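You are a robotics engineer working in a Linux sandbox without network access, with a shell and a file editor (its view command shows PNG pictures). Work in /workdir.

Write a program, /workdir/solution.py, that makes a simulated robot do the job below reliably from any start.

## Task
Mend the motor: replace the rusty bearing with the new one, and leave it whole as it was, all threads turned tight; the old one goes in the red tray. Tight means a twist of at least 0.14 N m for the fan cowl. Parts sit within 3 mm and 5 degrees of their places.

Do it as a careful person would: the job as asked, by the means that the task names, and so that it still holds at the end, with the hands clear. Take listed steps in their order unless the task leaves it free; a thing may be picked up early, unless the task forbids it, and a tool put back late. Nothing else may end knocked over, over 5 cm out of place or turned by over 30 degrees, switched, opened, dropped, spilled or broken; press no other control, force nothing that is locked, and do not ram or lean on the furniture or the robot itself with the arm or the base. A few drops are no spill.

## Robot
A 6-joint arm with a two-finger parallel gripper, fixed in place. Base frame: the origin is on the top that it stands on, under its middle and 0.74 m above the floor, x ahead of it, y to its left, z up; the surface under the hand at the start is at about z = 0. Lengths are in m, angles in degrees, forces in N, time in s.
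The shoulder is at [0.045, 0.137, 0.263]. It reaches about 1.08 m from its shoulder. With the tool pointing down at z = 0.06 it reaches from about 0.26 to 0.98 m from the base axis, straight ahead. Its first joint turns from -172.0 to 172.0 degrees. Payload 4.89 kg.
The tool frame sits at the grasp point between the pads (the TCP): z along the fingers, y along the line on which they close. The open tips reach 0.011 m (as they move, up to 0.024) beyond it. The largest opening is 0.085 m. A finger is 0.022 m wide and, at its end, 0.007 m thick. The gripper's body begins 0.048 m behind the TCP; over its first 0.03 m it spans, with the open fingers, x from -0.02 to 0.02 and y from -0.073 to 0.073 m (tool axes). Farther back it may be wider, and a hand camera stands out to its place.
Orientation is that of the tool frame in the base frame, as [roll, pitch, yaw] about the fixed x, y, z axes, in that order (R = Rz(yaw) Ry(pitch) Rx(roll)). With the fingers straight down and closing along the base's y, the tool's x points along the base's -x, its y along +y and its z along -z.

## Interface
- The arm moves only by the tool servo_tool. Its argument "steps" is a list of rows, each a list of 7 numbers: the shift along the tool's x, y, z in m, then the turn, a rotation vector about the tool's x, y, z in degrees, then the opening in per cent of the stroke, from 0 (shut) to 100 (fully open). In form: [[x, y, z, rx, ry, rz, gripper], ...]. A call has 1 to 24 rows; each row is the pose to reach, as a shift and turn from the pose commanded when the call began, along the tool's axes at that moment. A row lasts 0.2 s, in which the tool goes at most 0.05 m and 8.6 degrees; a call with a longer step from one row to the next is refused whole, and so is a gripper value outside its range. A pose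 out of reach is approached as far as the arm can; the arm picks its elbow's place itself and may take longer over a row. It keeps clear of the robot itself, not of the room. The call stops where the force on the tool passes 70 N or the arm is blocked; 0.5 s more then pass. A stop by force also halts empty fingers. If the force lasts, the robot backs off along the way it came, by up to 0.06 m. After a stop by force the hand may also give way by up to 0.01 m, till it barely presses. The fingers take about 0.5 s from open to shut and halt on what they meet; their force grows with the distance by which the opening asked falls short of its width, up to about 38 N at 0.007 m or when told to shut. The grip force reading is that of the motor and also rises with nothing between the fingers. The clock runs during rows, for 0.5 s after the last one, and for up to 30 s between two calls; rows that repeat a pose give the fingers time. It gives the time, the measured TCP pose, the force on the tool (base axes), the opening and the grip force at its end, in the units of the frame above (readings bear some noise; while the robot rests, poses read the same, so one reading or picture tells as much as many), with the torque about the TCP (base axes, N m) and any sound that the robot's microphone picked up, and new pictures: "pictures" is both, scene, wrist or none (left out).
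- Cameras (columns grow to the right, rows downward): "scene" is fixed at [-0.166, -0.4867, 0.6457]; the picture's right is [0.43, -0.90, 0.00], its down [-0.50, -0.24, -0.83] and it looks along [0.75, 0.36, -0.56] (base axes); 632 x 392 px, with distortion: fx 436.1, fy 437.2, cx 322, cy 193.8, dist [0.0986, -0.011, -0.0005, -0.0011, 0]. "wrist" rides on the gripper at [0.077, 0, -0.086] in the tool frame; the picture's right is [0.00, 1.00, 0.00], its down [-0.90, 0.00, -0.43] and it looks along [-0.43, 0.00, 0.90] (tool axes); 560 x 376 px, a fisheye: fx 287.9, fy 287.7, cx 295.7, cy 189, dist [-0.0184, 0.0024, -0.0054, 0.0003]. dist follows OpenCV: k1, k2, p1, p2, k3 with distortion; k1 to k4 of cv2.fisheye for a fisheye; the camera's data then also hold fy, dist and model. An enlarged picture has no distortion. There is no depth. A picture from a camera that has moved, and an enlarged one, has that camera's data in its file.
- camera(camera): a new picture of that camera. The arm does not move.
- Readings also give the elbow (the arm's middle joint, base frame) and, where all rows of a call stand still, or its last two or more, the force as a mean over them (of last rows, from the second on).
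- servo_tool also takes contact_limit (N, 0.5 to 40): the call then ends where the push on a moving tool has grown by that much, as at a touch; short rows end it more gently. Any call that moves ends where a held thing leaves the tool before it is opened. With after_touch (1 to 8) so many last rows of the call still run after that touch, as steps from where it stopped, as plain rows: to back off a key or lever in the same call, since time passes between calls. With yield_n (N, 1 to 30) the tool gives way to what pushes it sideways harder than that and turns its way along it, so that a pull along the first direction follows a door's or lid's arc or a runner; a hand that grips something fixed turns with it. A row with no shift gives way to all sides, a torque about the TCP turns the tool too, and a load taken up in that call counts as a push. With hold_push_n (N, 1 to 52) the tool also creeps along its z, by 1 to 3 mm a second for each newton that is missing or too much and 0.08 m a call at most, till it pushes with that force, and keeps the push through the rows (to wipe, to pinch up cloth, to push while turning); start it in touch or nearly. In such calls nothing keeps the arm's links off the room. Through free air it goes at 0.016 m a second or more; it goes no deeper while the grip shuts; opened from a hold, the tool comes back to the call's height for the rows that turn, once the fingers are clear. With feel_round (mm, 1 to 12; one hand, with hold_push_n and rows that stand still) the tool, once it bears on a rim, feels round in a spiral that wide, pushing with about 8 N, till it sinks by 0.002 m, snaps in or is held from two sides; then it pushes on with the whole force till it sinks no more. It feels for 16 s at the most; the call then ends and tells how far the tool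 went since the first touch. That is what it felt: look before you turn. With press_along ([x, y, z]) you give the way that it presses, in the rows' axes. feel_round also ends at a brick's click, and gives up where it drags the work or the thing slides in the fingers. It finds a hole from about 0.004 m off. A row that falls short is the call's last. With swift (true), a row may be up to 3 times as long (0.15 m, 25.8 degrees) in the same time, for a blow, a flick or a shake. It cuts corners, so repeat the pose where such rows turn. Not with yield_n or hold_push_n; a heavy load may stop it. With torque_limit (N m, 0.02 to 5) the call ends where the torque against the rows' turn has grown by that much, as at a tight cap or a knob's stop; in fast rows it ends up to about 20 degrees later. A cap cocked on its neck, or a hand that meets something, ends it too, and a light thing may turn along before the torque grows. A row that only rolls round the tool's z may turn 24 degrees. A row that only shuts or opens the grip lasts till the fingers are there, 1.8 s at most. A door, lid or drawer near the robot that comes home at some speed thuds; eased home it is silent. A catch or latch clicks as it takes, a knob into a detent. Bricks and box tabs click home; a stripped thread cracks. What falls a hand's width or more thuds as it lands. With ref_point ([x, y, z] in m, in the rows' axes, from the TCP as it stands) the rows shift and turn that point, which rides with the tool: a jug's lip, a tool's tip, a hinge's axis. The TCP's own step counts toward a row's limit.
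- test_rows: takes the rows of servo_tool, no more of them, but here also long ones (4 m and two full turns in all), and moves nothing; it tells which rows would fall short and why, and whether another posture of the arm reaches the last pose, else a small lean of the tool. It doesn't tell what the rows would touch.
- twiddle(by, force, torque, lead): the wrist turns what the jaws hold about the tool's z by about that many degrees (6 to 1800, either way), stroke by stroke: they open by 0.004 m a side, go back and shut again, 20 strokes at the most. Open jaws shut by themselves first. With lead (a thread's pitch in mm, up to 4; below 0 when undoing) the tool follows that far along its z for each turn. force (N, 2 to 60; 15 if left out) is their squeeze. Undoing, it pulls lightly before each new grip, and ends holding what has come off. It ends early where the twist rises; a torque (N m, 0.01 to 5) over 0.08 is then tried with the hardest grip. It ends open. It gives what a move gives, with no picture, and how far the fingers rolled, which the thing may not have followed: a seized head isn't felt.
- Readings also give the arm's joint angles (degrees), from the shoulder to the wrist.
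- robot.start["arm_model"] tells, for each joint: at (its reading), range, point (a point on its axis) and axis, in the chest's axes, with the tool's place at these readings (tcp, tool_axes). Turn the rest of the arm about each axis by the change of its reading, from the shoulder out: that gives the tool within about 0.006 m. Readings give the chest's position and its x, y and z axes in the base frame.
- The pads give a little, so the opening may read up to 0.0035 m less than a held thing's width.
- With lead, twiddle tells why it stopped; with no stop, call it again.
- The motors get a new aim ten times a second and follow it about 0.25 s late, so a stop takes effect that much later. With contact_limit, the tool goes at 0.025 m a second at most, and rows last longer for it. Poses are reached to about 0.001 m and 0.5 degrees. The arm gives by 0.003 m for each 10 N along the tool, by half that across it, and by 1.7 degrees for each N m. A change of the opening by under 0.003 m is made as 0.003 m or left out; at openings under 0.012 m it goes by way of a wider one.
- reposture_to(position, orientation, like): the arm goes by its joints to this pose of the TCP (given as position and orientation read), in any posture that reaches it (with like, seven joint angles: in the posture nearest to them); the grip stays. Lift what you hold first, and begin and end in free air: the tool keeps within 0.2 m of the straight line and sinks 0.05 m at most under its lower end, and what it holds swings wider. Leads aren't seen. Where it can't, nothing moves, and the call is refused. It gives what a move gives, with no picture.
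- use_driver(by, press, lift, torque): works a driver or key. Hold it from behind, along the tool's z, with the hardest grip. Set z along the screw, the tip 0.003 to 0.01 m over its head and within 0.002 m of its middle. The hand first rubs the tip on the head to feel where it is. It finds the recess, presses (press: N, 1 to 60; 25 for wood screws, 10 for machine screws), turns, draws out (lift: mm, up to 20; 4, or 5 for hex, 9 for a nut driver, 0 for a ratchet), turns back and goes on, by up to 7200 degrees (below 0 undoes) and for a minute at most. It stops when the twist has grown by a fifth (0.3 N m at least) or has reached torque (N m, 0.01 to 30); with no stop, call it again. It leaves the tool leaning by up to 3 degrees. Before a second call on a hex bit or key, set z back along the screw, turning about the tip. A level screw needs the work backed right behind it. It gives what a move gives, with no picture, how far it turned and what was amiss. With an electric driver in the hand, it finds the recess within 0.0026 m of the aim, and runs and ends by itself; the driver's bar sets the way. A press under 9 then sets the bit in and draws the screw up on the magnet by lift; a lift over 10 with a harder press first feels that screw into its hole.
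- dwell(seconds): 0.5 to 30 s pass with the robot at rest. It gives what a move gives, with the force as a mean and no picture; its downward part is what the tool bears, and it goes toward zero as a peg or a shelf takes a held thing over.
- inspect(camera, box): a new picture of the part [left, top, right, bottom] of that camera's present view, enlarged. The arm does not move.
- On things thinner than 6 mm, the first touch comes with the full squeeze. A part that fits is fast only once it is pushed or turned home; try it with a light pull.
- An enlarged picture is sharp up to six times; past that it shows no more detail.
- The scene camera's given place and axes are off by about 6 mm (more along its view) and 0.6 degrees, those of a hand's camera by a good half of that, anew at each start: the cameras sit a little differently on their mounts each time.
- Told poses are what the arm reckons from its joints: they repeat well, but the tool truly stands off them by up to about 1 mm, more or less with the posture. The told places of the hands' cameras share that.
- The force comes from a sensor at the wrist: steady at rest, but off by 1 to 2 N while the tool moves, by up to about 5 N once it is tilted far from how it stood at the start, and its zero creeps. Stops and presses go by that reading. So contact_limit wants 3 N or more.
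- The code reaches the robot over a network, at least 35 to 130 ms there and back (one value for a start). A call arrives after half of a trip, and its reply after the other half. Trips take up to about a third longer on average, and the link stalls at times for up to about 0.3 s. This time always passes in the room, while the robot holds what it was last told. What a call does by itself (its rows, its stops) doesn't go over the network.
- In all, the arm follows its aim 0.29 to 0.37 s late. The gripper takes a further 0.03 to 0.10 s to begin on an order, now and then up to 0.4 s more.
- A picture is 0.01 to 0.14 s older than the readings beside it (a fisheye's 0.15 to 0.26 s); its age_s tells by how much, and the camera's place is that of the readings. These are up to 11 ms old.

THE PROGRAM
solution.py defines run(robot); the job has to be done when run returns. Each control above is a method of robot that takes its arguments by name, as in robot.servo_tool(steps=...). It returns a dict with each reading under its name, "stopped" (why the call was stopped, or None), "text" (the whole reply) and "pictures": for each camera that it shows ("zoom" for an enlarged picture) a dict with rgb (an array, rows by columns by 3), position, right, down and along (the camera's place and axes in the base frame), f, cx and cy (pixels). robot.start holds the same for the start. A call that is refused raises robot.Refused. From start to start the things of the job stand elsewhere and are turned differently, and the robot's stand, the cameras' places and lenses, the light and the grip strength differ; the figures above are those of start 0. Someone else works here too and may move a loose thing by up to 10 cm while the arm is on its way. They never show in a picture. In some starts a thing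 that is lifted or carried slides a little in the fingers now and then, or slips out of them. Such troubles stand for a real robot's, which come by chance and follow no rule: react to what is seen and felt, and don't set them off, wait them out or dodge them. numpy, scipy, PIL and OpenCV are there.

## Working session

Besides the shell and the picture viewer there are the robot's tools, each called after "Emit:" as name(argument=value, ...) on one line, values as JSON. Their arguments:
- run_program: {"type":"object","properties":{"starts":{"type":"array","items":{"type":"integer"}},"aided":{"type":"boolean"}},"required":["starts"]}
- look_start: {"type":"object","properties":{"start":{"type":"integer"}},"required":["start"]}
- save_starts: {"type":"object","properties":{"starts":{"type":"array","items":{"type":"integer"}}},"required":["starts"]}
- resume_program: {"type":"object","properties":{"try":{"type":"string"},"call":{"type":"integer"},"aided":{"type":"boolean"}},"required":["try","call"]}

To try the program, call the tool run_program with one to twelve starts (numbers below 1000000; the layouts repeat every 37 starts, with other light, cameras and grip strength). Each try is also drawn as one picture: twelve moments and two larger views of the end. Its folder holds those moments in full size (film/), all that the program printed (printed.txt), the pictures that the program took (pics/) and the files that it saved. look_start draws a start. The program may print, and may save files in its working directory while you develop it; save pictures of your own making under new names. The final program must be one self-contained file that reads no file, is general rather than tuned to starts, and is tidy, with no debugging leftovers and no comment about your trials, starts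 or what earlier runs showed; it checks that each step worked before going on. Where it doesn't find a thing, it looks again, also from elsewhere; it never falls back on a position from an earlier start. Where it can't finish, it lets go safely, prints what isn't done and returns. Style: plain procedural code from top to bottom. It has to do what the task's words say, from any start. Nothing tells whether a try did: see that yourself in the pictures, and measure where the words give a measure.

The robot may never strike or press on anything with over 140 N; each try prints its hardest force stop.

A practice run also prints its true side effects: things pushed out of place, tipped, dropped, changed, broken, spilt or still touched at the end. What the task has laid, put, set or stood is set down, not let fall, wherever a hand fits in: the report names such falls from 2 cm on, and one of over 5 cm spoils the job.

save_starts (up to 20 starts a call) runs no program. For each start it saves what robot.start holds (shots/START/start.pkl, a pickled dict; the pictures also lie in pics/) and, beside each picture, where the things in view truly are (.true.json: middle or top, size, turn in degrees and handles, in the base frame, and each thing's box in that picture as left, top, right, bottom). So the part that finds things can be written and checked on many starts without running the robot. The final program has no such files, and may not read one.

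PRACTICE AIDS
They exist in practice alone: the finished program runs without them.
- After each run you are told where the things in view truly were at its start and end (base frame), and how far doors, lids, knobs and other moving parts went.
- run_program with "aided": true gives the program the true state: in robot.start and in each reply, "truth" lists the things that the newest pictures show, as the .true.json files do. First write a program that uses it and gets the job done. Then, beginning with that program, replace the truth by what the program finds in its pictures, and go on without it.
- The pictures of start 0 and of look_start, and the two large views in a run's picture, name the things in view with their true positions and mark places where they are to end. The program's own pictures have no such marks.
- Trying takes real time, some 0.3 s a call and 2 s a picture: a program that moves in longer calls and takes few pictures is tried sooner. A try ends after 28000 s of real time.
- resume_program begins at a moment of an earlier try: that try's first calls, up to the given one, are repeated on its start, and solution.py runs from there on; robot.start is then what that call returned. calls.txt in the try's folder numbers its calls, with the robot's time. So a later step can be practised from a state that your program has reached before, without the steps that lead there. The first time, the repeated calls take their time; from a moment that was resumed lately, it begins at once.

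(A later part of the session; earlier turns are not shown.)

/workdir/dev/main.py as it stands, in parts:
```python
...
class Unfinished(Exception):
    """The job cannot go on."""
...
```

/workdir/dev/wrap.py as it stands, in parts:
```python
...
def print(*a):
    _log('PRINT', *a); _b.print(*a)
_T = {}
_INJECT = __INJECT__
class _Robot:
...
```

```bash
cd /workdir; cp dev/main.py solution.py; cp dev/main.py dev/main_v8.py; echo "leans:"; grep -l "leant\|out of reach\|blocked" runs/065*/log.txt; echo "--- 124"; n=$(grep -n "PRINT fan cowl" runs/065_start124/log.txt | cut -d: -f1); sed -n "$((n-32)),$((n+1))p" runs/065_start124/log.txt | cut -c1-330
```

```text
leans:
runs/065_start114/log.txt
runs/065_start151/log.txt
--- 124
255 grasp>reach_round>lower t=546.1 p=[0.3866, -0.4118, 0.039] o=[179.8, -0.1, -96.3] F=[-0.6, -0.8, 0.0] Mz=-0.02 w=0.0813 j6=-149.9 j1=-66.3 j2=31.4 
256 look_at>look_at>close_up inspect
      face fan cowl [ 0.3873 -0.4122  0.0558] share 0.9 tilt 0.3 OK
257 take>grasp>open_to t=547.9 p=[0.3865, -0.4118, 0.0392] o=[179.9, -0.1, -96.3] F=[0.0, -0.6, 0.6] Mz=0.0 w=0.0561 j6=-149.9 j1=-66.3 j2=31.4 
258 take>rise t=550.8 p=[0.3864, -0.4119, 0.2097] o=[179.9, -0.1, -96.3] F=[-1.0, -1.1, -0.3] Mz=-0.04 w=0.0561 j6=-149.9 j1=-66.3 j2=12.0 
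      true fan cowl [0.386, -0.412, 0.198] tilt 0
259 refit>put_on_shaft>go_over t=554.3 p=[0.4997, -0.215, 0.2094] o=[180.0, 0.0, -84.3] F=[-1.5, -0.8, 0.4] Mz=-0.01 w=0.0561 j6=-137.7 j1=-41.9 j2=7.5 
      true fan cowl [0.499, -0.215, 0.198] tilt 0
260 refit>put_on_shaft>go_over t=555.9 p=[0.4996, -0.215, 0.1982] o=[180.0, -0.1, -84.3] F=[-1.0, -0.4, 0.6] Mz=-0.01 w=0.0561 j6=-137.7 j1=-41.9 j2=8.6 
      true fan cowl [0.499, -0.216, 0.182] tilt 0
261 look_at>look_at>close_up inspect
      face fan cowl [ 0.4993 -0.2155  0.2097] share 0.88 tilt 0.5 OK
262 refit>put_on_shaft t=557.3 p=[0.5006, -0.215, 0.1982] o=[179.9, -0.1, -84.3] F=[-1.2, -1.1, 0.9] Mz=-0.02 w=0.0561 j6=-137.6 j1=-41.8 j2=8.7 
263 refit>put_on_shaft>lower t=561.2 p=[0.5001, -0.2153, 0.1546] o=[180.0, -0.1, -84.3] F=[-0.9, -0.4, 0.6] Mz=-0.04 w=0.0561 j6=-137.6 j1=-41.9 j2=13.2 stopped in row 17: the force on the tool changed by as much as was asked; the commanded pose now lies on the row's line, as far al
      true fan cowl [0.5, -0.216, 0.134] tilt 0
264 refit>put_on_shaft t=567.9 p=[0.5002, -0.2145, 0.1395] o=[180.0, -0.1, -84.3] F=[-1.0, -0.7, 0.9] Mz=-0.01 w=0.0561 j6=-137.6 j1=-41.8 j2=14.9 the tool went since the first touch: [0.0, 0.0, 0.0] | stopped in row 3: it sank and bears again, or is held from two sides; the commanded pose is now the measured one
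      true fan cowl [0.5, -0.215, 0.119] tilt 0
265 refit>put_on_shaft>rise t=572.0 p=[0.5001, -0.2145, 0.2097] o=[180.0, -0.1, -84.3] F=[-0.8, -1.1, 0.1] Mz=-0.05 w=0.0561 j6=-137.5 j1=-41.8 j2=7.5 
      true fan cowl [0.5, -0.215, 0.189] tilt 0
266 free_spot>hover>go_over t=575.5 p=[0.5234, -0.4437, 0.2092] o=[179.8, -0.1, -85.7] F=[-0.9, 0.0, 0.8] Mz=-0.03 w=0.0561 j6=-150.0 j1=-55.7 j2=26.0 
      true fan cowl [0.523, -0.444, 0.189] tilt 0
267 park>free_spot>wrist_picture camera
268 park>set_down>go_over t=578.0 p=[0.3875, -0.4113, 0.2099] o=[-180.0, 0.0, -96.0] F=[-0.7, -0.2, 1.0] Mz=-0.04 w=0.0561 j6=-150.2 j1=-66.3 j2=12.0 
      true fan cowl [0.387, -0.412, 0.19] tilt 0
269 park>set_down>go_over t=584.7 p=[0.3871, -0.4113, 0.0699] o=[-180.0, 0.0, -96.0] F=[-0.3, -0.8, 0.8] Mz=-0.02 w=0.0561 j6=-150.3 j1=-66.3 j2=27.3 
      true fan cowl [0.387, -0.412, 0.05] tilt 0
270 park>set_down>lower t=588.0 p=[0.3873, -0.4116, 0.0482] o=[-180.0, 0.0, -96.0] F=[-0.9, -0.8, 0.9] Mz=-0.04 w=0.0561 j6=-150.3 j1=-66.3 j2=30.2 stopped in row 13: the force on the tool changed by as much as was asked; the commanded pose now lies on the row's line, as far al
      true fan cowl [0.387, -0.412, 0.028] tilt 0
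271 set_down>release>open_to t=589.5 p=[0.3873, -0.4115, 0.0482] o=[-180.0, 0.0, -96.0] F=[-0.5, -0.5, 0.4] Mz=-0.03 w=0.0717 j6=-150.3 j1=-66.3 j2=30.2 
272 set_down>release>rise t=591.4 p=[0.3873, -0.4116, 0.116] o=[-180.0, 0.0, -96.0] F=[-0.7, -1.0, 0.7] Mz=-0.04 w=0.0717 j6=-150.3 j1=-66.3 j2=21.6 
273 look_at>look_at>close_up inspect
      face fan cowl [ 0.3869 -0.4118  0.0555] share 0.94 tilt 0.2 OK
PRINT fan cowl: it does not go onto the shaft
274 relax t=592.8 p=[0.3873, -0.4117, 0.116] o=[-180.0, 0.0, -96.0] F=[-0.9, -0.8, 0.6] Mz=-0.05 w=0.0717 j6=-150.3 j1=-66.3 j2=21.6 
```

```bash
cd /workdir; n=$(grep -n "PRINT end shield" runs/065_start60/log.txt | cut -d: -f1); sed -n "$((n-8)),$((n+6))p" runs/065_start60/log.txt | cut -c1-260; echo; grep -n "true motor fan" runs/065_start60/log.txt; grep -n "grasp>open_to\|set_down>lower\|put_on_shaft>lower" runs/065_start60/log.txt | cut -c1-150
```

```text
183 take>grasp>open_to t=433.3 p=[0.5779, -0.4186, 0.0799] o=[-179.8, 0.0, -83.2] F=[0.6, 0.0, 1.0] Mz=-0.01 w=0.0752 j6=-147.4 j1=-50.6 j2=39.2 
184 grasp>reach_round>go_over t=434.6 p=[0.5779, -0.4187, 0.0799] o=[-179.8, 0.0, -83.2] F=[0.4, 0.2, 0.6] Mz=-0.01 w=0.0752 j6=-147.4 j1=-50.6 j2=39.2 
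185 grasp>reach_round>go_over t=436.2 p=[0.5773, -0.4182, 0.0693] o=[-179.8, 0.0, -83.2] F=[0.2, 0.4, 0.9] Mz=0.01 w=0.0752 j6=-147.4 j1=-50.6 j2=40.1 
186 grasp>reach_round>lower t=439.7 p=[0.5776, -0.4186, 0.0239] o=[-179.8, 0.0, -83.2] F=[0.6, 0.1, 0.5] Mz=-0.02 w=0.0752 j6=-147.4 j1=-50.6 j2=44.6 
187 look_at>look_at>close_up inspect
      face end shield [ 0.5776 -0.4186  0.0227] share 0.98 tilt 0.3 OK
188 take>grasp>open_to t=441.3 p=[0.5776, -0.4187, 0.024] o=[-179.8, 0.0, -83.2] F=[0.6, 0.1, 0.7] Mz=0.0 w=0.0497 j6=-147.4 j1=-50.6 j2=44.6 
189 take>rise t=442.9 p=[0.5773, -0.418, 0.1205] o=[-179.7, -0.1, -83.2] F=[0.2, 0.4, 0.9] Mz=-0.03 w=0.0 j6=-147.4 j1=-50.6 j2=35.4 stopped in row 6: the held thing left the tool; the commanded pose is now the measured one
PRINT end shield: it slipped out of the fingers
190 relax t=444.3 p=[0.5774, -0.418, 0.1203] o=[-179.7, -0.1, -83.2] F=[0.1, 0.2, 0.4] Mz=-0.03 w=0.0 j6=-147.4 j1=-50.6 j2=35.4 
191 relax>open_to t=445.8 p=[0.5774, -0.418, 0.1203] o=[-179.7, -0.1, -83.2] F=[0.3, 0.2, 0.7] Mz=-0.02 w=0.0148 j6=-147.4 j1=-50.6 j2=35.4 
192 relax>rise t=448.7 p=[0.5774, -0.4181, 0.2098] o=[-179.7, -0.1, -83.2] F=[-0.1, 0.5, 0.1] Mz=-0.02 w=0.0148 j6=-147.4 j1=-50.6 j2=28.7 
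193 take>open_to t=450.5 p=[0.5774, -0.4181, 0.2097] o=[-179.7, -0.1, -83.2] F=[0.0, 0.6, -0.4] Mz=-0.02 w=0.0851 j6=-147.4 j1=-50.6 j2=28.7 
194 viewpoints>hover>go_over t=451.8 p=[0.5774, -0.4181, 0.2097] o=[-179.7, -0.1, -83.2] F=[-0.1, 0.4, 0.1] Mz=-0.02 w=0.0851 j6=-147.4 j1=-50.6 j2=28.7 
195 search_bench>look_around>wrist_picture camera

3:      true motor fan [0.45, -0.215, 0.129] tilt 0
88:      true motor fan [0.45, -0.215, 0.134] tilt 0
90:      true motor fan [0.45, -0.215, 0.159] tilt 0
92:      true motor fan [0.45, -0.215, 0.192] tilt 0
94:      true motor fan [0.477, -0.443, 0.192] tilt 0
97:      true motor fan [0.433, -0.443, 0.193] tilt 0
99:      true motor fan [0.401, -0.444, 0.192] tilt 0
101:      true motor fan [0.401, -0.443, 0.036] tilt 0
103:      true motor fan [0.402, -0.444, 0.007] tilt 0
338:      true motor fan [0.401, -0.443, 0.192] tilt 0
340:      true motor fan [0.449, -0.215, 0.192] tilt 1
342:      true motor fan [0.449, -0.214, 0.164] tilt 0
347:      true motor fan [0.45, -0.215, 0.13] tilt 0
46:33 take>grasp>open_to t=69.5 p=[0.4498, -0.2149, 0.2037] o=[-180.0, 0.1, -83.4] F=[0.2, 0.2, 0.2] Mz=-0.02 w=0.0812 j6=-143.0 j1=-46.4 j2=2.2 
52:38 take>grasp>open_to t=78.4 p=[0.45, -0.215, 0.1285] o=[179.9, 0.1, -83.4] F=[0.2, 0.4, 0.1] Mz=0.0 w=0.056 j6=-143.0 j1=-46.3 j2=11.4 
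67:46 park>set_down>lower t=162.5 p=[0.309, -0.3838, 0.0412] o=[-179.8, 0.0, -103.7] F=[-0.3, 0.4, 1.0] Mz=-0.01 w=0.056 j6=-150.4 j1=-74.1 j2=26.0 st
79:55 take>grasp>open_to t=175.5 p=[0.4501, -0.2146, 0.196] o=[-180.0, 0.2, -83.5] F=[1.0, 0.1, 0.8] Mz=0.0 w=0.0713 j6=-143.0 j1=-46.4 j2=3.0 
85:60 take>grasp>open_to t=183.3 p=[0.45, -0.215, 0.1465] o=[179.9, 0.1, -83.5] F=[-0.2, 1.0, 3.4] Mz=0.0 w=0.0455 j6=-142.9 j1=-46.4 j2=8.9 
102:70 park>set_down>lower t=214.6 p=[0.4016, -0.4436, 0.0247] o=[-179.9, 0.0, -33.1] F=[0.3, 0.0, 1.3] Mz=0.01 w=0.0455 j6=146.8 j1=-66.3 j2=35.9 sto
116:80 take>grasp>open_to t=235.3 p=[0.4501, -0.2148, 0.1904] o=[-179.9, -0.1, -83.4] F=[0.6, 0.0, 0.5] Mz=0.02 w=0.0752 j6=-142.9 j1=-46.4 j2=3.6 
122:85 take>grasp>open_to t=244.2 p=[0.4502, -0.2149, 0.1185] o=[-180.0, -0.1, -83.5] F=[0.5, 0.1, 0.8] Mz=0.01 w=0.0497 j6=-142.9 j1=-46.3 j2=12.8 
138:95 park>set_down>lower t=271.2 p=[0.5777, -0.4192, 0.0224] o=[-180.0, 0.2, -83.3] F=[0.8, -0.2, 0.9] Mz=0.0 w=0.0497 j6=-147.3 j1=-50.6 j2=44.9 st
150:104 take>grasp>open_to t=284.9 p=[0.4499, -0.2145, 0.1894] o=[-180.0, 0.2, -83.3] F=[0.3, 0.6, 0.6] Mz=0.03 w=0.0547 j6=-143.1 j1=-46.4 j2=3.7 
156:109 take>grasp>open_to t=293.5 p=[0.4503, -0.2147, 0.1275] o=[-180.0, 0.1, -83.3] F=[0.7, 0.2, 1.3] Mz=0.02 w=0.0295 j6=-143.1 j1=-46.3 j2=11.5 
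202:139 take>grasp>open_to t=356.5 p=[0.6174, -0.1185, 0.0727] o=[-179.7, -0.2, -83.2] F=[0.6, 0.1, 0.6] Mz=0.02 w=0.0556 j6=-122.4 j1=-25.6 j2=30.8 
207:143 take>grasp>open_to t=363.2 p=[0.6174, -0.1185, 0.0289] o=[-179.7, -0.2, -83.2] F=[0.4, 0.0, 1.4] Mz=0.01 w=0.0295 j6=-122.4 j1=-25.6 j2=36.1 
219:150 refit>put_on_shaft>lower t=378.0 p=[0.4503, -0.2162, 0.146] o=[-179.7, -0.2, -83.2] F=[0.3, 0.9, 0.9] Mz=-0.02 w=0.0295 j6=-143.4 j1=-46.6 j2=
261:183 take>grasp>open_to t=433.3 p=[0.5779, -0.4186, 0.0799] o=[-179.8, 0.0, -83.2] F=[0.6, 0.0, 1.0] Mz=-0.01 w=0.0752 j6=-147.4 j1=-50.6 j2=39.2 
267:188 take>grasp>open_to t=441.3 p=[0.5776, -0.4187, 0.024] o=[-179.8, 0.0, -83.2] F=[0.6, 0.1, 0.7] Mz=0.0 w=0.0497 j6=-147.4 j1=-50.6 j2=44.6 
283:201 take>grasp>open_to t=461.6 p=[0.5769, -0.4189, 0.08] o=[-179.7, -0.1, -83.2] F=[0.4, -0.2, 0.9] Mz=-0.01 w=0.0752 j6=-147.5 j1=-50.7 j2=39.0 
289:206 take>grasp>open_to t=469.7 p=[0.5773, -0.4183, 0.0241] o=[-179.7, -0.1, -83.2] F=[0.8, 0.2, 1.2] Mz=0.0 w=0.0497 j6=-147.4 j1=-50.6 j2=44.5 
299:212 refit>put_on_shaft>lower t=484.7 p=[0.4503, -0.2148, 0.1295] o=[179.8, -0.1, -83.2] F=[0.7, 0.3, 0.0] Mz=-0.01 w=0.0497 j6=-143.0 j1=-46.2 j2=
329:237 take>grasp>open_to t=530.0 p=[0.4017, -0.4447, 0.0734] o=[-179.9, 0.4, -96.3] F=[0.2, 0.2, 0.6] Mz=-0.02 w=0.0713 j6=-150.1 j1=-66.4 j2=30.0 
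336:243 take>grasp>open_to t=539.2 p=[0.4016, -0.4439, 0.0251] o=[-179.9, -0.3, -96.3] F=[-0.6, 0.7, 4.2] Mz=-0.02 w=0.0461 j6=-149.9 j1=-66.2 j2=35.9
346:249 refit>put_on_shaft>lower t=553.0 p=[0.4501, -0.2152, 0.1482] o=[-180.0, -0.3, -83.1] F=[0.4, -0.3, 1.1] Mz=-0.02 w=0.0455 j6=-143.2 j1=-46.3 j
372:271 take>grasp>open_to t=585.3 p=[0.3092, -0.3842, 0.116] o=[179.9, -0.4, -103.9] F=[0.5, 0.2, 0.7] Mz=-0.02 w=0.0812 j6=-150.0 j1=-73.9 j2=14.5 
378:276 take>grasp>open_to t=594.1 p=[0.3091, -0.3844, 0.0405] o=[179.9, -0.4, -103.9] F=[0.5, 0.5, 0.3] Mz=-0.02 w=0.056 j6=-150.0 j1=-73.9 j2=26.2 
389:282 refit>put_on_shaft>lower t=608.6 p=[0.45, -0.2161, 0.1343] o=[-179.9, -0.5, -83.2] F=[0.7, 0.4, 0.0] Mz=0.01 w=0.056 j6=-143.1 j1=-46.3 j2=10.
391:283 refit>put_on_shaft>lower t=609.8 p=[0.4501, -0.2154, 0.1317] o=[180.0, -0.4, -83.2] F=[0.6, 0.5, 1.2] Mz=-0.01 w=0.056 j6=-143.1 j1=-46.3 j2=1
```

```bash
cd /workdir; for k in 114 151; do grep -B4 -A2 "leant\|out of reach\|blocked" runs/065_start$k/log.txt | cut -c1-420; echo ======; done; echo "older layout-3 logs:"; for d in runs/04[456]_start114 runs/04[56]_start151 runs/064_start114 runs/064_start151; do echo "$d: $(grep -o 'the [a-z ]* leant on[^|]*' $d/log.txt | tr '\n' ';')"; done
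```

```text
      true leaflet [0.418, -0.019, 0.133] tilt 0
48 park>free_spot>wrist_picture camera
49 park>set_down>go_over t=163.4 p=[0.544, -0.4831, 0.2101] o=[-179.8, 0.1, -86.0] F=[0.5, 0.1, -0.5] Mz=0.0 w=0.0559 j6=-150.3 j1=-56.3 j2=31.1 
      true fan cowl [0.544, -0.483, 0.197] tilt 0
50 park>set_down>go_over t=170.2 p=[0.5442, -0.4834, 0.0705] o=[-179.8, 0.1, -86.0] F=[0.4, 0.5, -0.4] Mz=0.01 w=0.0559 j6=-150.3 j1=-56.3 j2=41.9 the upper arm leant on something, up to 5 N
      true fan cowl [0.544, -0.483, 0.057] tilt 0
51 park>set_down>lower t=174.2 p=[0.5442, -0.4837, 0.0418] o=[-179.8, 0.2, -86.0] F=[0.7, 0.1, 0.6] Mz=0.01 w=0.0559 j6=-150.3 j1=-56.3 j2=44.6 stopped in row 17: the force on the tool changed by as much as was asked; the commanded pose now lies on the row's line, as far al
======
      true motor fan [0.501, -0.421, 0.193] tilt 0
67 park>free_spot>wrist_picture camera
68 park>set_down>go_over t=204.8 p=[0.5446, -0.4843, 0.2103] o=[180.0, 0.0, -86.4] F=[-0.6, 0.5, 0.1] Mz=0.0 w=0.0456 j6=-149.9 j1=-56.3 j2=31.3 
      true motor fan [0.545, -0.484, 0.193] tilt 0
69 park>set_down>go_over t=212.1 p=[0.5445, -0.4845, 0.0537] o=[180.0, 0.0, -86.4] F=[0.0, 0.3, 0.4] Mz=0.02 w=0.0456 j6=-149.9 j1=-56.3 j2=43.6 the upper arm leant on something, up to 5 N
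      true motor fan [0.544, -0.485, 0.037] tilt 0
70 park>set_down>lower t=216.2 p=[0.5445, -0.4848, 0.0237] o=[180.0, 0.0, -86.4] F=[0.0, 0.0, 1.1] Mz=0.03 w=0.0456 j6=-149.9 j1=-56.3 j2=46.5 the upper arm leant on something, up to 7 N | stopped in row 18: the force on the tool changed by as much as was asked; the commanded pose now lies on the row's line, as far al
      true motor fan [0.545, -0.485, 0.007] tilt 0
71 set_down>release>open_to t=217.8 p=[0.5445, -0.4848, 0.0237] o=[180.0, 0.0, -86.4] F=[-0.1, 0.4, 0.4] Mz=0.03 w=0.0616 j6=-149.9 j1=-56.3 j2=46.5 
======
older layout-3 logs:
runs/044_start114: 
runs/045_start114: the upper arm leant on something, up to 5 N ;
runs/046_start114: the upper arm leant on something, up to 6 N ;
runs/045_start151: the upper arm leant on something, up to 6 N ;
runs/046_start151: 
runs/064_start114: the upper arm leant on something, up to 76 N ;
runs/064_start151: the upper arm leant on something, up to 5 N;the upper arm leant on something, up to 24 N ;
```

```bash
cd /workdir; cmp dev/main.py solution.py && python - <<'EOF'
import ast,re,collections
s=open('solution.py').read(); t=ast.parse(s)
used=collections.Counter(n.id for n in ast.walk(t) if isinstance(n,ast.Name) and isinstance(n.ctx,ast.Load))
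defs=[n.name for n in t.body if isinstance(n,(ast.FunctionDef,ast.ClassDef))]+[x.id for n in t.body if isinstance(n,ast.Assign) for x in ast.walk(n.targets[0]) if isinstance(x,ast.Name)]
print('unused',[d for d in defs if not used[d]])
import builtins
stored={n.id for n in ast.walk(t) if isinstance(n,ast.Name) and isinstance(n.ctx,ast.Store)}|{a.arg for a in ast.walk(t) if isinstance(a,ast.arg)}|{n.name for n in ast.walk(t) if isinstance(n,(ast.FunctionDef,ast.ClassDef,ast.ExceptHandler))}|{(a.asname or a.name) for n in ast.walk(t) if isinstance(n,(ast.Import,ast.ImportFrom)) for a in n.names}
print('undefined',[u for u in used if u not in stored and not hasattr(builtins,u)])
print('longest line',max(map(len,s.split('\n'))),'lines',s.count('\n'),'file/truth use',re.findall(r'open\(|truth|pickle|imread',s))
EOF
python -c "print([(k,k%37) for k in (5017,5128,5239,5350,5461,5572,5683)], [(k,k%37) for k in (6016,6110,6221,6330,6446,6555,6671)])"; ls -d runs/*start[56][0-9][0-9][0-9] shots/[56][0-9][0-9][0-9] 2>/dev/null
```

```text
unused ['run']
undefined []
longest line 115 lines 1036 file/truth use []
[(5017, 22), (5128, 22), (5239, 22), (5350, 22), (5461, 22), (5572, 22), (5683, 22)] [(6016, 22), (6110, 5), (6221, 5), (6330, 3), (6446, 8), (6555, 6), (6671, 11)]
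```

Emit:
run_program(starts=[32,33,34,35,36,6016,6110,6221,6330,6446,6555,6671])

```text
start 32: the program ran to its end; ended at 742 s after 306 calls; force stops 0; side effects: none; picture: runs/066_start32/film.png
truly, at the start (base frame, m): new bearing middle [0.706, -0.247, 0.009], turned -4.0 degrees; motor fan middle [0.55, -0.215, 0.129], turned 0.0 degrees; fan cowl middle [0.55, -0.215, 0.116], turned 0.0 degrees; red tray top [0.31, -0.24, 0.004], turned 0.0 degrees; leaflet middle [0.424, 0.043, 0.133], turned -6.0 degrees
truly, at the end (base frame, m): motor fan middle [0.55, -0.215, 0.129], turned -3.0 degrees; fan cowl middle [0.55, -0.215, 0.116], turned 1.0 degrees; rusty bearing middle [0.303, -0.246, 0.009], turned -51.0 degrees; red tray top [0.31, -0.24, 0.004], turned 0.0 degrees; white spares tray middle [0.706, -0.247, 0.007], turned -4.0 degrees; leaflet middle [0.444, 0.042, 0.133], turned -8.0 degrees; red tray middle [0.31, -0.24, 0.015], turned 0.0 degrees
end shield: it slipped out of the fingers
The motor is mended and the rusty bearing lies in the red tray.

start 33: the program ran to its end; ended at 37 s after 17 calls; force stops 0; side effects: none; picture: runs/066_start33/film.png
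truly, at the start (base frame, m): new bearing middle [0.76, -0.4, 0.008], turned 19.0 degrees; motor fan middle [0.551, -0.263, 0.129], turned 0.0 degrees; fan cowl middle [0.551, -0.263, 0.116], turned 0.0 degrees; red tray top [0.311, -0.288, 0.004], turned 0.0 degrees
truly, at the end (base frame, m): new bearing middle [0.76, -0.4, 0.008], turned 19.0 degrees; motor fan middle [0.551, -0.263, 0.129], turned 0.0 degrees; fan cowl middle [0.551, -0.263, 0.116], turned 0.0 degrees; red tray top [0.311, -0.288, 0.004], turned 0.0 degrees
Stopped: the arm has run into something. Not done: park the fan cowl, park the fan, park the end shield, scrap the rusty bearing, refit the new bearing, refit the end shield, refit the fan, refit the fan cowl

start 34: the program ran to its end; ended at 643 s after 280 calls; force stops 0; side effects: none; picture: runs/066_start34/film.png
truly, at the start (base frame, m): new bearing middle [0.358, -0.343, 0.009], turned -164.0 degrees; motor fan middle [0.55, -0.285, 0.129], turned -180.0 degrees; fan cowl middle [0.55, -0.285, 0.116], turned -180.0 degrees; red tray top [0.79, -0.26, 0.004], turned -180.0 degrees
truly, at the end (base frame, m): motor fan middle [0.55, -0.285, 0.129], turned -179.0 degrees; fan cowl middle [0.55, -0.285, 0.116], turned -2.0 degrees; rusty bearing middle [0.791, -0.26, 0.009], turned -179.0 degrees; red tray top [0.79, -0.26, 0.004], turned -180.0 degrees; leaflet middle [0.679, -0.543, 0.133], turned -169.0 degrees; white spares tray middle [0.358, -0.343, 0.007], turned -164.0 degrees; red tray middle [0.79, -0.26, 0.015], turned -180.0 degrees
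The motor is mended and the rusty bearing lies in the red tray.

start 35: the program ran to its end; ended at 701 s after 295 calls; force stops 0; side effects: none; picture: runs/066_start35/film.png
truly, at the start (base frame, m): new bearing middle [0.719, -0.262, 0.009], turned -5.0 degrees; motor fan middle [0.5, -0.165, 0.129], turned 0.0 degrees; fan cowl middle [0.5, -0.165, 0.116], turned 0.0 degrees; red tray top [0.26, -0.19, 0.004], turned 0.0 degrees; leaflet middle [0.434, 0.126, 0.133], turned 10.0 degrees; white spares tray middle [0.719, -0.262, 0.007], turned -5.0 degrees; red tray middle [0.26, -0.19, 0.015], turned 0.0 degrees
truly, at the end (base frame, m): motor fan middle [0.5, -0.165, 0.129], turned 0.0 degrees; fan cowl middle [0.5, -0.165, 0.116], turned -8.0 degrees; rusty bearing middle [0.253, -0.19, 0.009], turned -81.0 degrees; red tray top [0.26, -0.19, 0.004], turned 0.0 degrees; leaflet middle [0.441, 0.128, 0.133], turned 10.0 degrees; red tray middle [0.26, -0.19, 0.015], turned 0.0 degrees; white spares tray middle [0.719, -0.262, 0.007], turned -5.0 degrees
end shield: the fingers did not get hold of it
The motor is mended and the rusty bearing lies in the red tray.

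start 36: the program ran to its end; ended at 654 s after 277 calls; force stops 0; side effects: none; picture: runs/066_start36/film.png
truly, at the start (base frame, m): new bearing middle [0.382, -0.308, 0.009], turned -151.0 degrees; motor fan middle [0.55, -0.285, 0.129], turned -180.0 degrees; fan cowl middle [0.55, -0.285, 0.116], turned -180.0 degrees; red tray top [0.79, -0.26, 0.004], turned -180.0 degrees
truly, at the end (base frame, m): motor fan middle [0.55, -0.285, 0.129], turned 180.0 degrees; fan cowl middle [0.55, -0.285, 0.116], turned 1.0 degrees; rusty bearing middle [0.789, -0.261, 0.009], turned 177.0 degrees; red tray top [0.79, -0.26, 0.004], turned -180.0 degrees; white spares tray middle [0.382, -0.308, 0.007], turned -151.0 degrees; leaflet middle [0.642, -0.566, 0.133], turned 169.0 degrees; red tray middle [0.79, -0.26, 0.015], turned -180.0 degrees
The motor is mended and the rusty bearing lies in the red tray.

start 6016: the program ran to its end; ended at 653 s after 281 calls; force stops 0; side effects: none; picture: runs/066_start6016/film.png
truly, at the start (base frame, m): new bearing middle [0.748, -0.168, 0.009], turned -36.0 degrees; motor fan middle [0.5, -0.165, 0.129], turned 0.0 degrees; fan cowl middle [0.5, -0.165, 0.116], turned 0.0 degrees; red tray top [0.26, -0.19, 0.004], turned 0.0 degrees; leaflet middle [0.413, 0.059, 0.133], turned -2.0 degrees; white spares tray middle [0.748, -0.168, 0.007], turned -36.0 degrees
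truly, at the end (base frame, m): motor fan middle [0.5, -0.165, 0.129], turned 0.0 degrees; fan cowl middle [0.5, -0.165, 0.116], turned 2.0 degrees; rusty bearing middle [0.247, -0.192, 0.009], turned -75.0 degrees; red tray top [0.26, -0.19, 0.004], turned 0.0 degrees; leaflet middle [0.456, 0.049, 0.133], turned -3.0 degrees; red tray middle [0.26, -0.19, 0.015], turned 0.0 degrees; white spares tray middle [0.748, -0.168, 0.007], turned -36.0 degrees
The motor is mended and the rusty bearing lies in the red tray.

start 6110: the program ran to its end; ended at 624 s after 280 calls; force stops 0; side effects: none; picture: runs/066_start6110/film.png
truly, at the start (base frame, m): new bearing middle [0.725, -0.275, 0.009], turned 36.0 degrees; motor fan middle [0.5, -0.215, 0.129], turned 0.0 degrees; fan cowl middle [0.5, -0.215, 0.116], turned 0.0 degrees; red tray top [0.26, -0.24, 0.004], turned 0.0 degrees; leaflet middle [0.413, 0.049, 0.133], turned -3.0 degrees; white spares tray middle [0.725, -0.275, 0.007], turned 36.0 degrees
truly, at the end (base frame, m): motor fan middle [0.5, -0.215, 0.129], turned 0.0 degrees; fan cowl middle [0.5, -0.215, 0.116], turned 2.0 degrees; rusty bearing middle [0.244, -0.245, 0.009], turned -70.0 degrees; red tray top [0.26, -0.24, 0.004], turned 0.0 degrees; leaflet middle [0.461, 0.037, 0.133], turned -4.0 degrees; red tray middle [0.26, -0.24, 0.015], turned 0.0 degrees; white spares tray middle [0.725, -0.275, 0.007], turned 36.0 degrees
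The motor is mended and the rusty bearing lies in the red tray.

start 6221: the program ran to its end; ended at 652 s after 278 calls; force stops 0; side effects: none; picture: runs/066_start6221/film.png
truly, at the start (base frame, m): new bearing middle [0.725, -0.275, 0.009], turned 36.0 degrees; motor fan middle [0.5, -0.215, 0.129], turned 0.0 degrees; fan cowl middle [0.5, -0.215, 0.116], turned 0.0 degrees; red tray top [0.26, -0.24, 0.004], turned 0.0 degrees; leaflet middle [0.413, 0.049, 0.133], turned -3.0 degrees
truly, at the end (base frame, m): motor fan middle [0.5, -0.215, 0.129], turned 179.0 degrees; fan cowl middle [0.5, -0.215, 0.116], turned 4.0 degrees; rusty bearing middle [0.248, -0.245, 0.009], turned -69.0 degrees; red tray top [0.26, -0.24, 0.004], turned 0.0 degrees; leaflet middle [0.46, 0.038, 0.133], turned -4.0 degrees; red tray middle [0.26, -0.24, 0.015], turned 0.0 degrees; white spares tray middle [0.725, -0.275, 0.007], turned 36.0 degrees
The motor is mended and the rusty bearing lies in the red tray.

start 6330: the program ran to its end; ended at 629 s after 276 calls; force stops 0; side effects: none; picture: runs/066_start6330/film.png
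truly, at the start (base frame, m): new bearing middle [0.564, -0.345, 0.009], turned -28.0 degrees; motor fan middle [0.45, -0.215, 0.129], turned 0.0 degrees; fan cowl middle [0.45, -0.215, 0.116], turned 0.0 degrees; red tray top [0.21, -0.24, 0.004], turned 0.0 degrees; leaflet middle [0.409, 0.007, 0.133], turned 4.0 degrees
truly, at the end (base frame, m): motor fan middle [0.45, -0.215, 0.129], turned 0.0 degrees; fan cowl middle [0.45, -0.215, 0.116], turned 1.0 degrees; rusty bearing middle [0.19, -0.244, 0.009], turned -80.0 degrees; red tray top [0.21, -0.24, 0.004], turned 0.0 degrees; leaflet middle [0.419, -0.027, 0.133], turned 13.0 degrees; white spares tray middle [0.563, -0.345, 0.007], turned -28.0 degrees; red tray middle [0.21, -0.24, 0.015], turned 0.0 degrees
The motor is mended and the rusty bearing lies in the red tray.

start 6446: the program ran to its end; ended at 715 s after 288 calls; force stops 0; side effects: none; picture: runs/066_start6446/film.png
truly, at the start (base frame, m): new bearing middle [0.616, -0.207, 0.009], turned -9.0 degrees; motor fan middle [0.45, -0.215, 0.129], turned 0.0 degrees; fan cowl middle [0.45, -0.215, 0.116], turned 0.0 degrees; red tray top [0.21, -0.24, 0.004], turned 0.0 degrees; leaflet middle [0.465, 0.039, 0.133], turned -3.0 degrees
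truly, at the end (base frame, m): motor fan middle [0.45, -0.215, 0.129], turned -3.0 degrees; fan cowl middle [0.45, -0.215, 0.116], turned 3.0 degrees; rusty bearing middle [0.189, -0.244, 0.009], turned -79.0 degrees; red tray top [0.21, -0.24, 0.004], turned 0.0 degrees; leaflet middle [0.465, 0.039, 0.133], turned -3.0 degrees; white spares tray middle [0.616, -0.207, 0.007], turned -9.0 degrees; red tray middle [0.21, -0.24, 0.015], turned 0.0 degrees
The motor is mended and the rusty bearing lies in the red tray.

start 6555: the program ran to its end; ended at 789 s after 328 calls; force stops 0; side effects: none; picture: runs/066_start6555/film.png
truly, at the start (base frame, m): new bearing middle [0.407, -0.625, 0.009], turned -58.0 degrees; motor fan middle [0.343, -0.435, 0.129], turned -45.0 degrees; fan cowl middle [0.343, -0.435, 0.116], turned -45.0 degrees; red tray top [0.156, -0.283, 0.004], turned -45.0 degrees; leaflet middle [0.537, -0.251, 0.133], turned -46.0 degrees
truly, at the end (base frame, m): motor fan middle [0.343, -0.435, 0.129], turned -45.0 degrees; fan cowl middle [0.343, -0.435, 0.116], turned -44.0 degrees; rusty bearing middle [0.148, -0.275, 0.009], turned -169.0 degrees; red tray top [0.156, -0.283, 0.004], turned -45.0 degrees; leaflet middle [0.537, -0.251, 0.133], turned -46.0 degrees; white spares tray middle [0.407, -0.625, 0.007], turned -58.0 degrees; red tray middle [0.156, -0.283, 0.015], turned -45.0 degrees
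end shield: it slipped out of the fingers
The motor is mended and the rusty bearing lies in the red tray.

start 6671: the program ran to its end; ended at 654 s after 286 calls; force stops 0; side effects: none; picture: runs/066_start6671/film.png
truly, at the start (base frame, m): new bearing middle [0.396, -0.328, 0.009], turned -166.0 degrees; motor fan middle [0.55, -0.285, 0.129], turned -180.0 degrees; fan cowl middle [0.55, -0.285, 0.116], turned -180.0 degrees; red tray top [0.79, -0.26, 0.004], turned -180.0 degrees; white spares tray middle [0.396, -0.328, 0.007], turned -166.0 degrees; leaflet middle [0.577, -0.519, 0.133], turned 179.0 degrees
truly, at the end (base frame, m): motor fan middle [0.55, -0.285, 0.129], turned 180.0 degrees; fan cowl middle [0.55, -0.285, 0.116], turned 3.0 degrees; rusty bearing middle [0.789, -0.262, 0.009], turned 180.0 degrees; red tray top [0.79, -0.26, 0.004], turned -180.0 degrees; leaflet middle [0.577, -0.519, 0.133], turned 179.0 degrees; white spares tray middle [0.396, -0.328, 0.007], turned -166.0 degrees; red tray middle [0.79, -0.26, 0.015], turned -180.0 degrees
The motor is mended and the rusty bearing lies in the red tray.
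```

```bash
cd /workdir; cat runs/066_start33/printed.txt; cut -c1-300 runs/066_start33/calls.txt; ls runs/066_start33/pics runs/066_start33/film
```

```text
Stopped: the arm has run into something. Not done: park the fan cowl, park the fan, park the end shield, scrap the rusty bearing, refit the new bearing, refit the end shield, refit the fan, refit the fan cowl
1 0.1 s camera
2 3.6 s servo_tool
3 5.7 s servo_tool
4 7.8 s servo_tool
5 9.8 s servo_tool
6 11.9 s servo_tool
7 14.0 s servo_tool
8 16.0 s servo_tool
9 18.1 s servo_tool
10 20.2 s servo_tool
11 22.2 s servo_tool
12 24.3 s servo_tool
13 26.4 s servo_tool
14 27.7 s servo_tool
15 33.9 s servo_tool
16 35.2 s servo_tool
17 36.6 s servo_tool
runs/066_start33/film:
00_0s.png
01_0s.png
02_0s.png
03_6s.png
04_12s.png
05_12s.png
06_18s.png
07_18s.png
08_24s.png
09_34s.png
10_34s.png
11_37s.png

runs/066_start33/pics:
000_scene.json
000_scene.png
000_wrist.json
000_wrist.png
001_scene.json
001_scene.png
```

View /workdir/runs/066_start33/film.png

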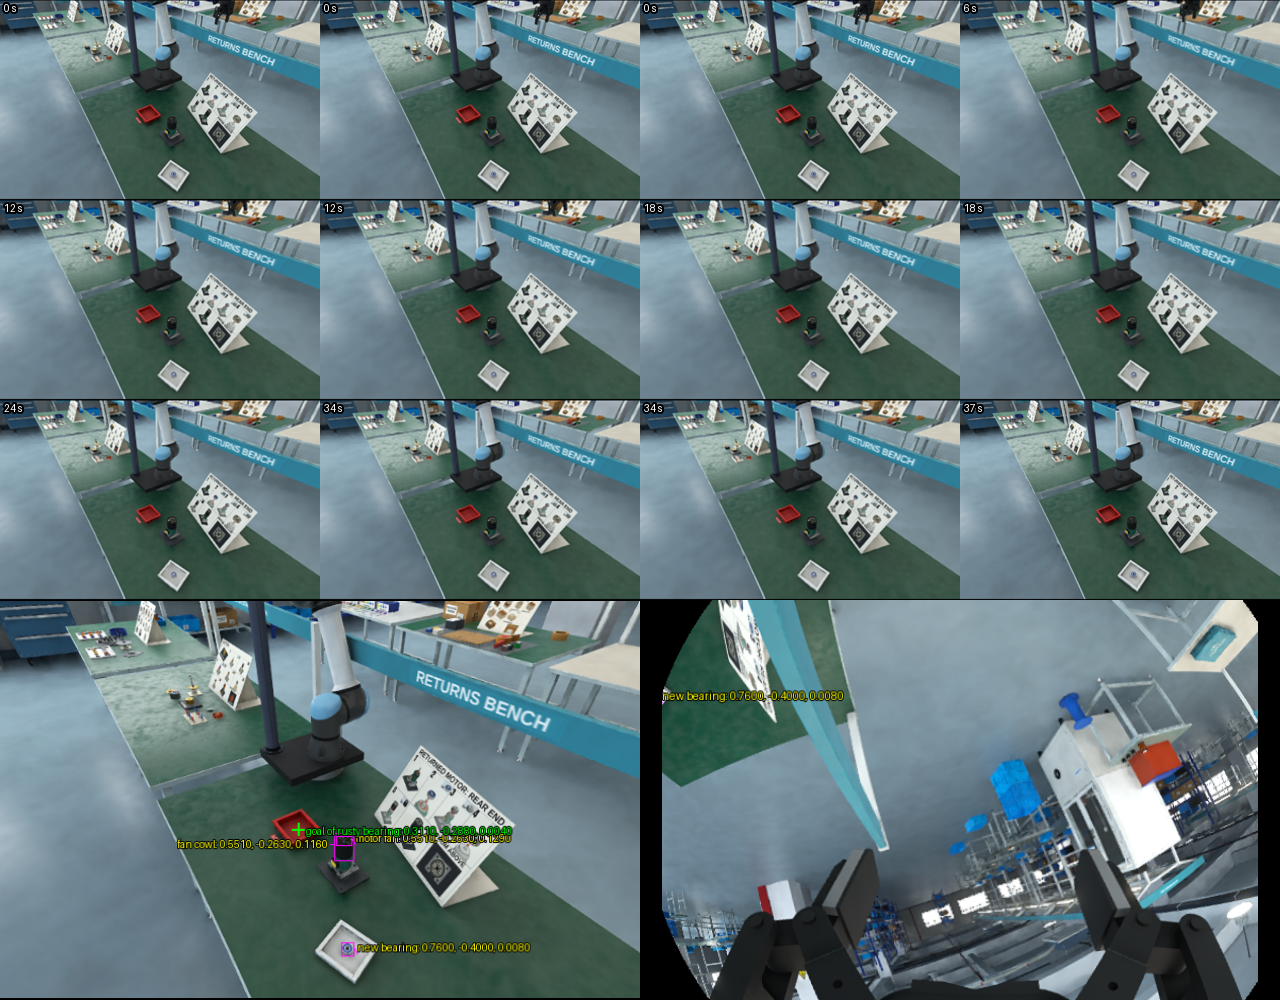

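```bash
cd /workdir; cat dev/main.py dev/wrap.py | sed "s/__INJECT__/0/" > solution.py; cat >> solution.py <<'EOF'
def spare_leaflet(): raise Unfinished("approach test over")
EOF
python -m py_compile solution.py; grep -n "mot.pkl" dev/*.py | head
```

```text
dev/clear.py:3:mot=pickle.load(open('/workdir/dev/mot.pkl','rb'))
dev/t24.py:9:pickle.dump(mot,open('mot.pkl','wb'))
dev/t25.py:3:mot=pickle.load(open('mot.pkl','rb'))
dev/t26.py:3:mot=pickle.load(open('mot.pkl','rb'))
dev/t28.py:3:mot=pickle.load(open('dev/mot.pkl','rb'))
```

Emit:
run_program(starts=[33], aided=true)

```text
start 33: the program ran to its end; ended at 37 s after 17 calls; force stops 0; side effects: none; picture: runs/067_start33/film.png
truly, at the start (base frame, m): new bearing middle [0.76, -0.4, 0.008], turned 19.0 degrees; motor fan middle [0.551, -0.263, 0.129], turned 0.0 degrees; fan cowl middle [0.551, -0.263, 0.116], turned 0.0 degrees; red tray top [0.311, -0.288, 0.004], turned 0.0 degrees
truly, at the end (base frame, m): new bearing middle [0.76, -0.4, 0.008], turned 19.0 degrees; motor fan middle [0.551, -0.263, 0.129], turned 0.0 degrees; fan cowl middle [0.551, -0.263, 0.116], turned 0.0 degrees; red tray top [0.311, -0.288, 0.004], turned 0.0 degrees
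Stopped: the arm has run into something. Not done: park the fan cowl, park the fan, park the end shield, scrap the rusty bearing, refit the new bearing, refit the end shield, refit the fan, refit the fan cowl
```

Emit:
save_starts(starts=[32,33,34,35,36,70,107,144,181,218,255,292,329,366,403,440,69,106,72,109])

```text
shots/32: start.pkl, pics/000_scene.true.json, pics/000_wrist.true.json
shots/33: start.pkl, pics/000_scene.true.json, pics/000_wrist.true.json
shots/34: start.pkl, pics/000_scene.true.json, pics/000_wrist.true.json
shots/35: start.pkl, pics/000_scene.true.json, pics/000_wrist.true.json
shots/36: start.pkl, pics/000_scene.true.json, pics/000_wrist.true.json
shots/70: start.pkl, pics/000_scene.true.json, pics/000_wrist.true.json
shots/107: start.pkl, pics/000_scene.true.json, pics/000_wrist.true.json
shots/144: start.pkl, pics/000_scene.true.json, pics/000_wrist.true.json
shots/181: start.pkl, pics/000_scene.true.json, pics/000_wrist.true.json
shots/218: start.pkl, pics/000_scene.true.json, pics/000_wrist.true.json
shots/255: start.pkl, pics/000_scene.true.json, pics/000_wrist.true.json
shots/292: start.pkl, pics/000_scene.true.json, pics/000_wrist.true.json
shots/329: start.pkl, pics/000_scene.true.json, pics/000_wrist.true.json
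shots/366: start.pkl, pics/000_scene.true.json, pics/000_wrist.true.json
shots/403: start.pkl, pics/000_scene.true.json, pics/000_wrist.true.json
shots/440: start.pkl, pics/000_scene.true.json, pics/000_wrist.true.json
shots/69: start.pkl, pics/000_scene.true.json, pics/000_wrist.true.json
shots/106: start.pkl, pics/000_scene.true.json, pics/000_wrist.true.json
shots/72: start.pkl, pics/000_scene.true.json, pics/000_wrist.true.json
shots/109: start.pkl, pics/000_scene.true.json, pics/000_wrist.true.json
```

```bash
cd /workdir; cp dev/main.py solution.py; cut -c1-400 runs/067_start33/log.txt; cat dev/t24.py | head -12
```

```text
1 find_motor camera
      true new bearing [0.76, -0.4, 0.008] tilt 0
      true motor fan [0.551, -0.263, 0.129] tilt 0
      true fan cowl [0.551, -0.263, 0.116] tilt 0
2 approach>turn_about>feel_way t=3.6 p=[0.3356, 0.2968, 0.5426] o=[177.6, 4.4, 179.9] F=[0.2, 0.0, -0.1] Mz=0.03 w=0.0851 j6=27.7 j1=27.7 j2=-15.9 
3 approach>turn_about>feel_way t=5.7 p=[0.3529, 0.3067, 0.5541] o=[175.1, 8.9, 179.6] F=[0.0, 0.6, 0.2] Mz=0.0 w=0.0851 j6=27.8 j1=27.8 j2=-16.0 
4 approach>turn_about>feel_way t=7.7 p=[0.3699, 0.3155, 0.5671] o=[172.9, 13.3, 179.2] F=[-0.8, 0.2, 0.1] Mz=0.02 w=0.0851 j6=27.9 j1=27.9 j2=-15.8 
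5 approach>turn_about>feel_way t=9.8 p=[0.3861, 0.3239, 0.5817] o=[170.3, 17.8, 178.5] F=[-0.1, 0.0, -0.7] Mz=0.02 w=0.0851 j6=27.8 j1=27.9 j2=-15.8 
6 approach>turn_about>feel_way t=11.9 p=[0.4007, 0.3317, 0.598] o=[167.7, 22.2, 177.6] F=[0.2, 0.0, -0.3] Mz=0.05 w=0.0851 j6=27.9 j1=28.0 j2=-15.8 
7 approach>turn_about>feel_way t=13.9 p=[0.4136, 0.3387, 0.6152] o=[164.7, 26.0, 176.4] F=[-0.4, 0.6, 0.5] Mz=-0.01 w=0.0851 j6=27.9 j1=27.7 j2=-15.7 
8 approach>turn_about>feel_way t=16.0 p=[0.4252, 0.3452, 0.6347] o=[161.9, 30.6, 175.0] F=[0.1, 0.4, -0.1] Mz=0.02 w=0.0851 j6=27.9 j1=28.0 j2=-15.7 
9 approach>turn_about>feel_way t=18.1 p=[0.4361, 0.3502, 0.6542] o=[158.3, 34.8, 173.1] F=[-0.3, 0.4, 0.1] Mz=0.0 w=0.0851 j6=27.9 j1=27.8 j2=-15.7 
10 approach>turn_about>feel_way t=20.1 p=[0.445, 0.3557, 0.6751] o=[155.0, 38.9, 171.1] F=[-0.7, 1.0, 0.7] Mz=-0.06 w=0.0851 j6=27.9 j1=28.0 j2=-15.5 
11 approach>turn_about>feel_way t=22.2 p=[0.4516, 0.3588, 0.697] o=[150.9, 42.8, 168.4] F=[-0.3, 1.1, 1.3] Mz=-0.08 w=0.0851 j6=27.8 j1=27.9 j2=-15.6 
12 approach>turn_about>feel_way t=24.3 p=[0.4573, 0.3618, 0.7197] o=[145.9, 46.3, 164.9] F=[0.1, 0.6, 1.5] Mz=-0.02 w=0.0851 j6=28.0 j1=27.8 j2=-15.5 
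13 approach>turn_about>feel_way t=26.3 p=[0.4606, 0.3636, 0.7424] o=[140.7, 49.8, 161.1] F=[-0.9, 0.8, 1.6] Mz=-0.1 w=0.0851 j6=28.0 j1=27.8 j2=-15.5 
14 find_motor>approach>feel_way t=27.7 p=[0.4606, 0.3636, 0.7423] o=[140.8, 49.8, 161.1] F=[-0.5, 1.3, 1.4] Mz=-0.13 w=0.0851 j6=28.0 j1=27.8 j2=-15.5 
15 find_motor>approach>feel_way t=33.9 p=[0.4648, 0.2647, 0.7157] o=[150.7, 42.5, 168.5] F=[-0.1, 0.8, 1.9] Mz=-0.06 w=0.0851 j6=16.0 j1=9.7 j2=-22.7 the upper arm leant on something, up to 84 N | hardest press of base, trunk or arm so far: 84 N | stops so far: 1 | stopped in row 7: the arm was blocked (upper arm on something outside); the commanded pose is now the measured one
16 let_go_safely>relax t=35.2 p=[0.4651, 0.2652, 0.7157] o=[150.5, 42.8, 168.1] F=[-1.0, 0.7, 1.4] Mz=-0.04 w=0.0851 j6=16.3 j1=9.9 j2=-22.7 hardest press of base, trunk or arm so far: 84 N | stops so far: 1
17 let_go_safely>relax>open_to t=36.6 p=[0.4651, 0.2652, 0.7157] o=[150.5, 42.8, 168.1] F=[-0.7, 0.8, 1.6] Mz=-0.05 w=0.0851 j6=16.3 j1=9.9 j2=-22.7 hardest press of base, trunk or arm so far: 84 N | stops so far: 1
PRINT Stopped: the arm has run into something. Not done: park the fan cowl, park the fan, park the end shield, scrap the rusty bearing, refit the new bearing, refit the end shield, refit the fan, refit the fan cowl
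motor [ 0.545 -0.265] err [0. 0. 0.]
import pickle, json, numpy as np, cv2, glob
from main import project, colours
mot={}
for d in glob.glob('../shots/*'):
    k=int(d.split('/')[-1])
    for f in glob.glob(d+'/pics/*true.json'):
        for x in json.load(open(f))['things']:
            if x['name']=='fan cowl': mot[k%37]=(np.array(x['centre'][:2]),x['yaw'])
pickle.dump(mot,open('mot.pkl','wb'))
bs=np.arange(0.30,0.55,0.005); zs=np.arange(0.30,0.70,0.005); al=np.arange(-0.6,0.6,0.02)
B,Z,A=np.meshgrid(bs,zs,al,indexing='ij')
hit=np.zeros(B.shape[:2]); tot=np.zeros(B.shape[:2])
```

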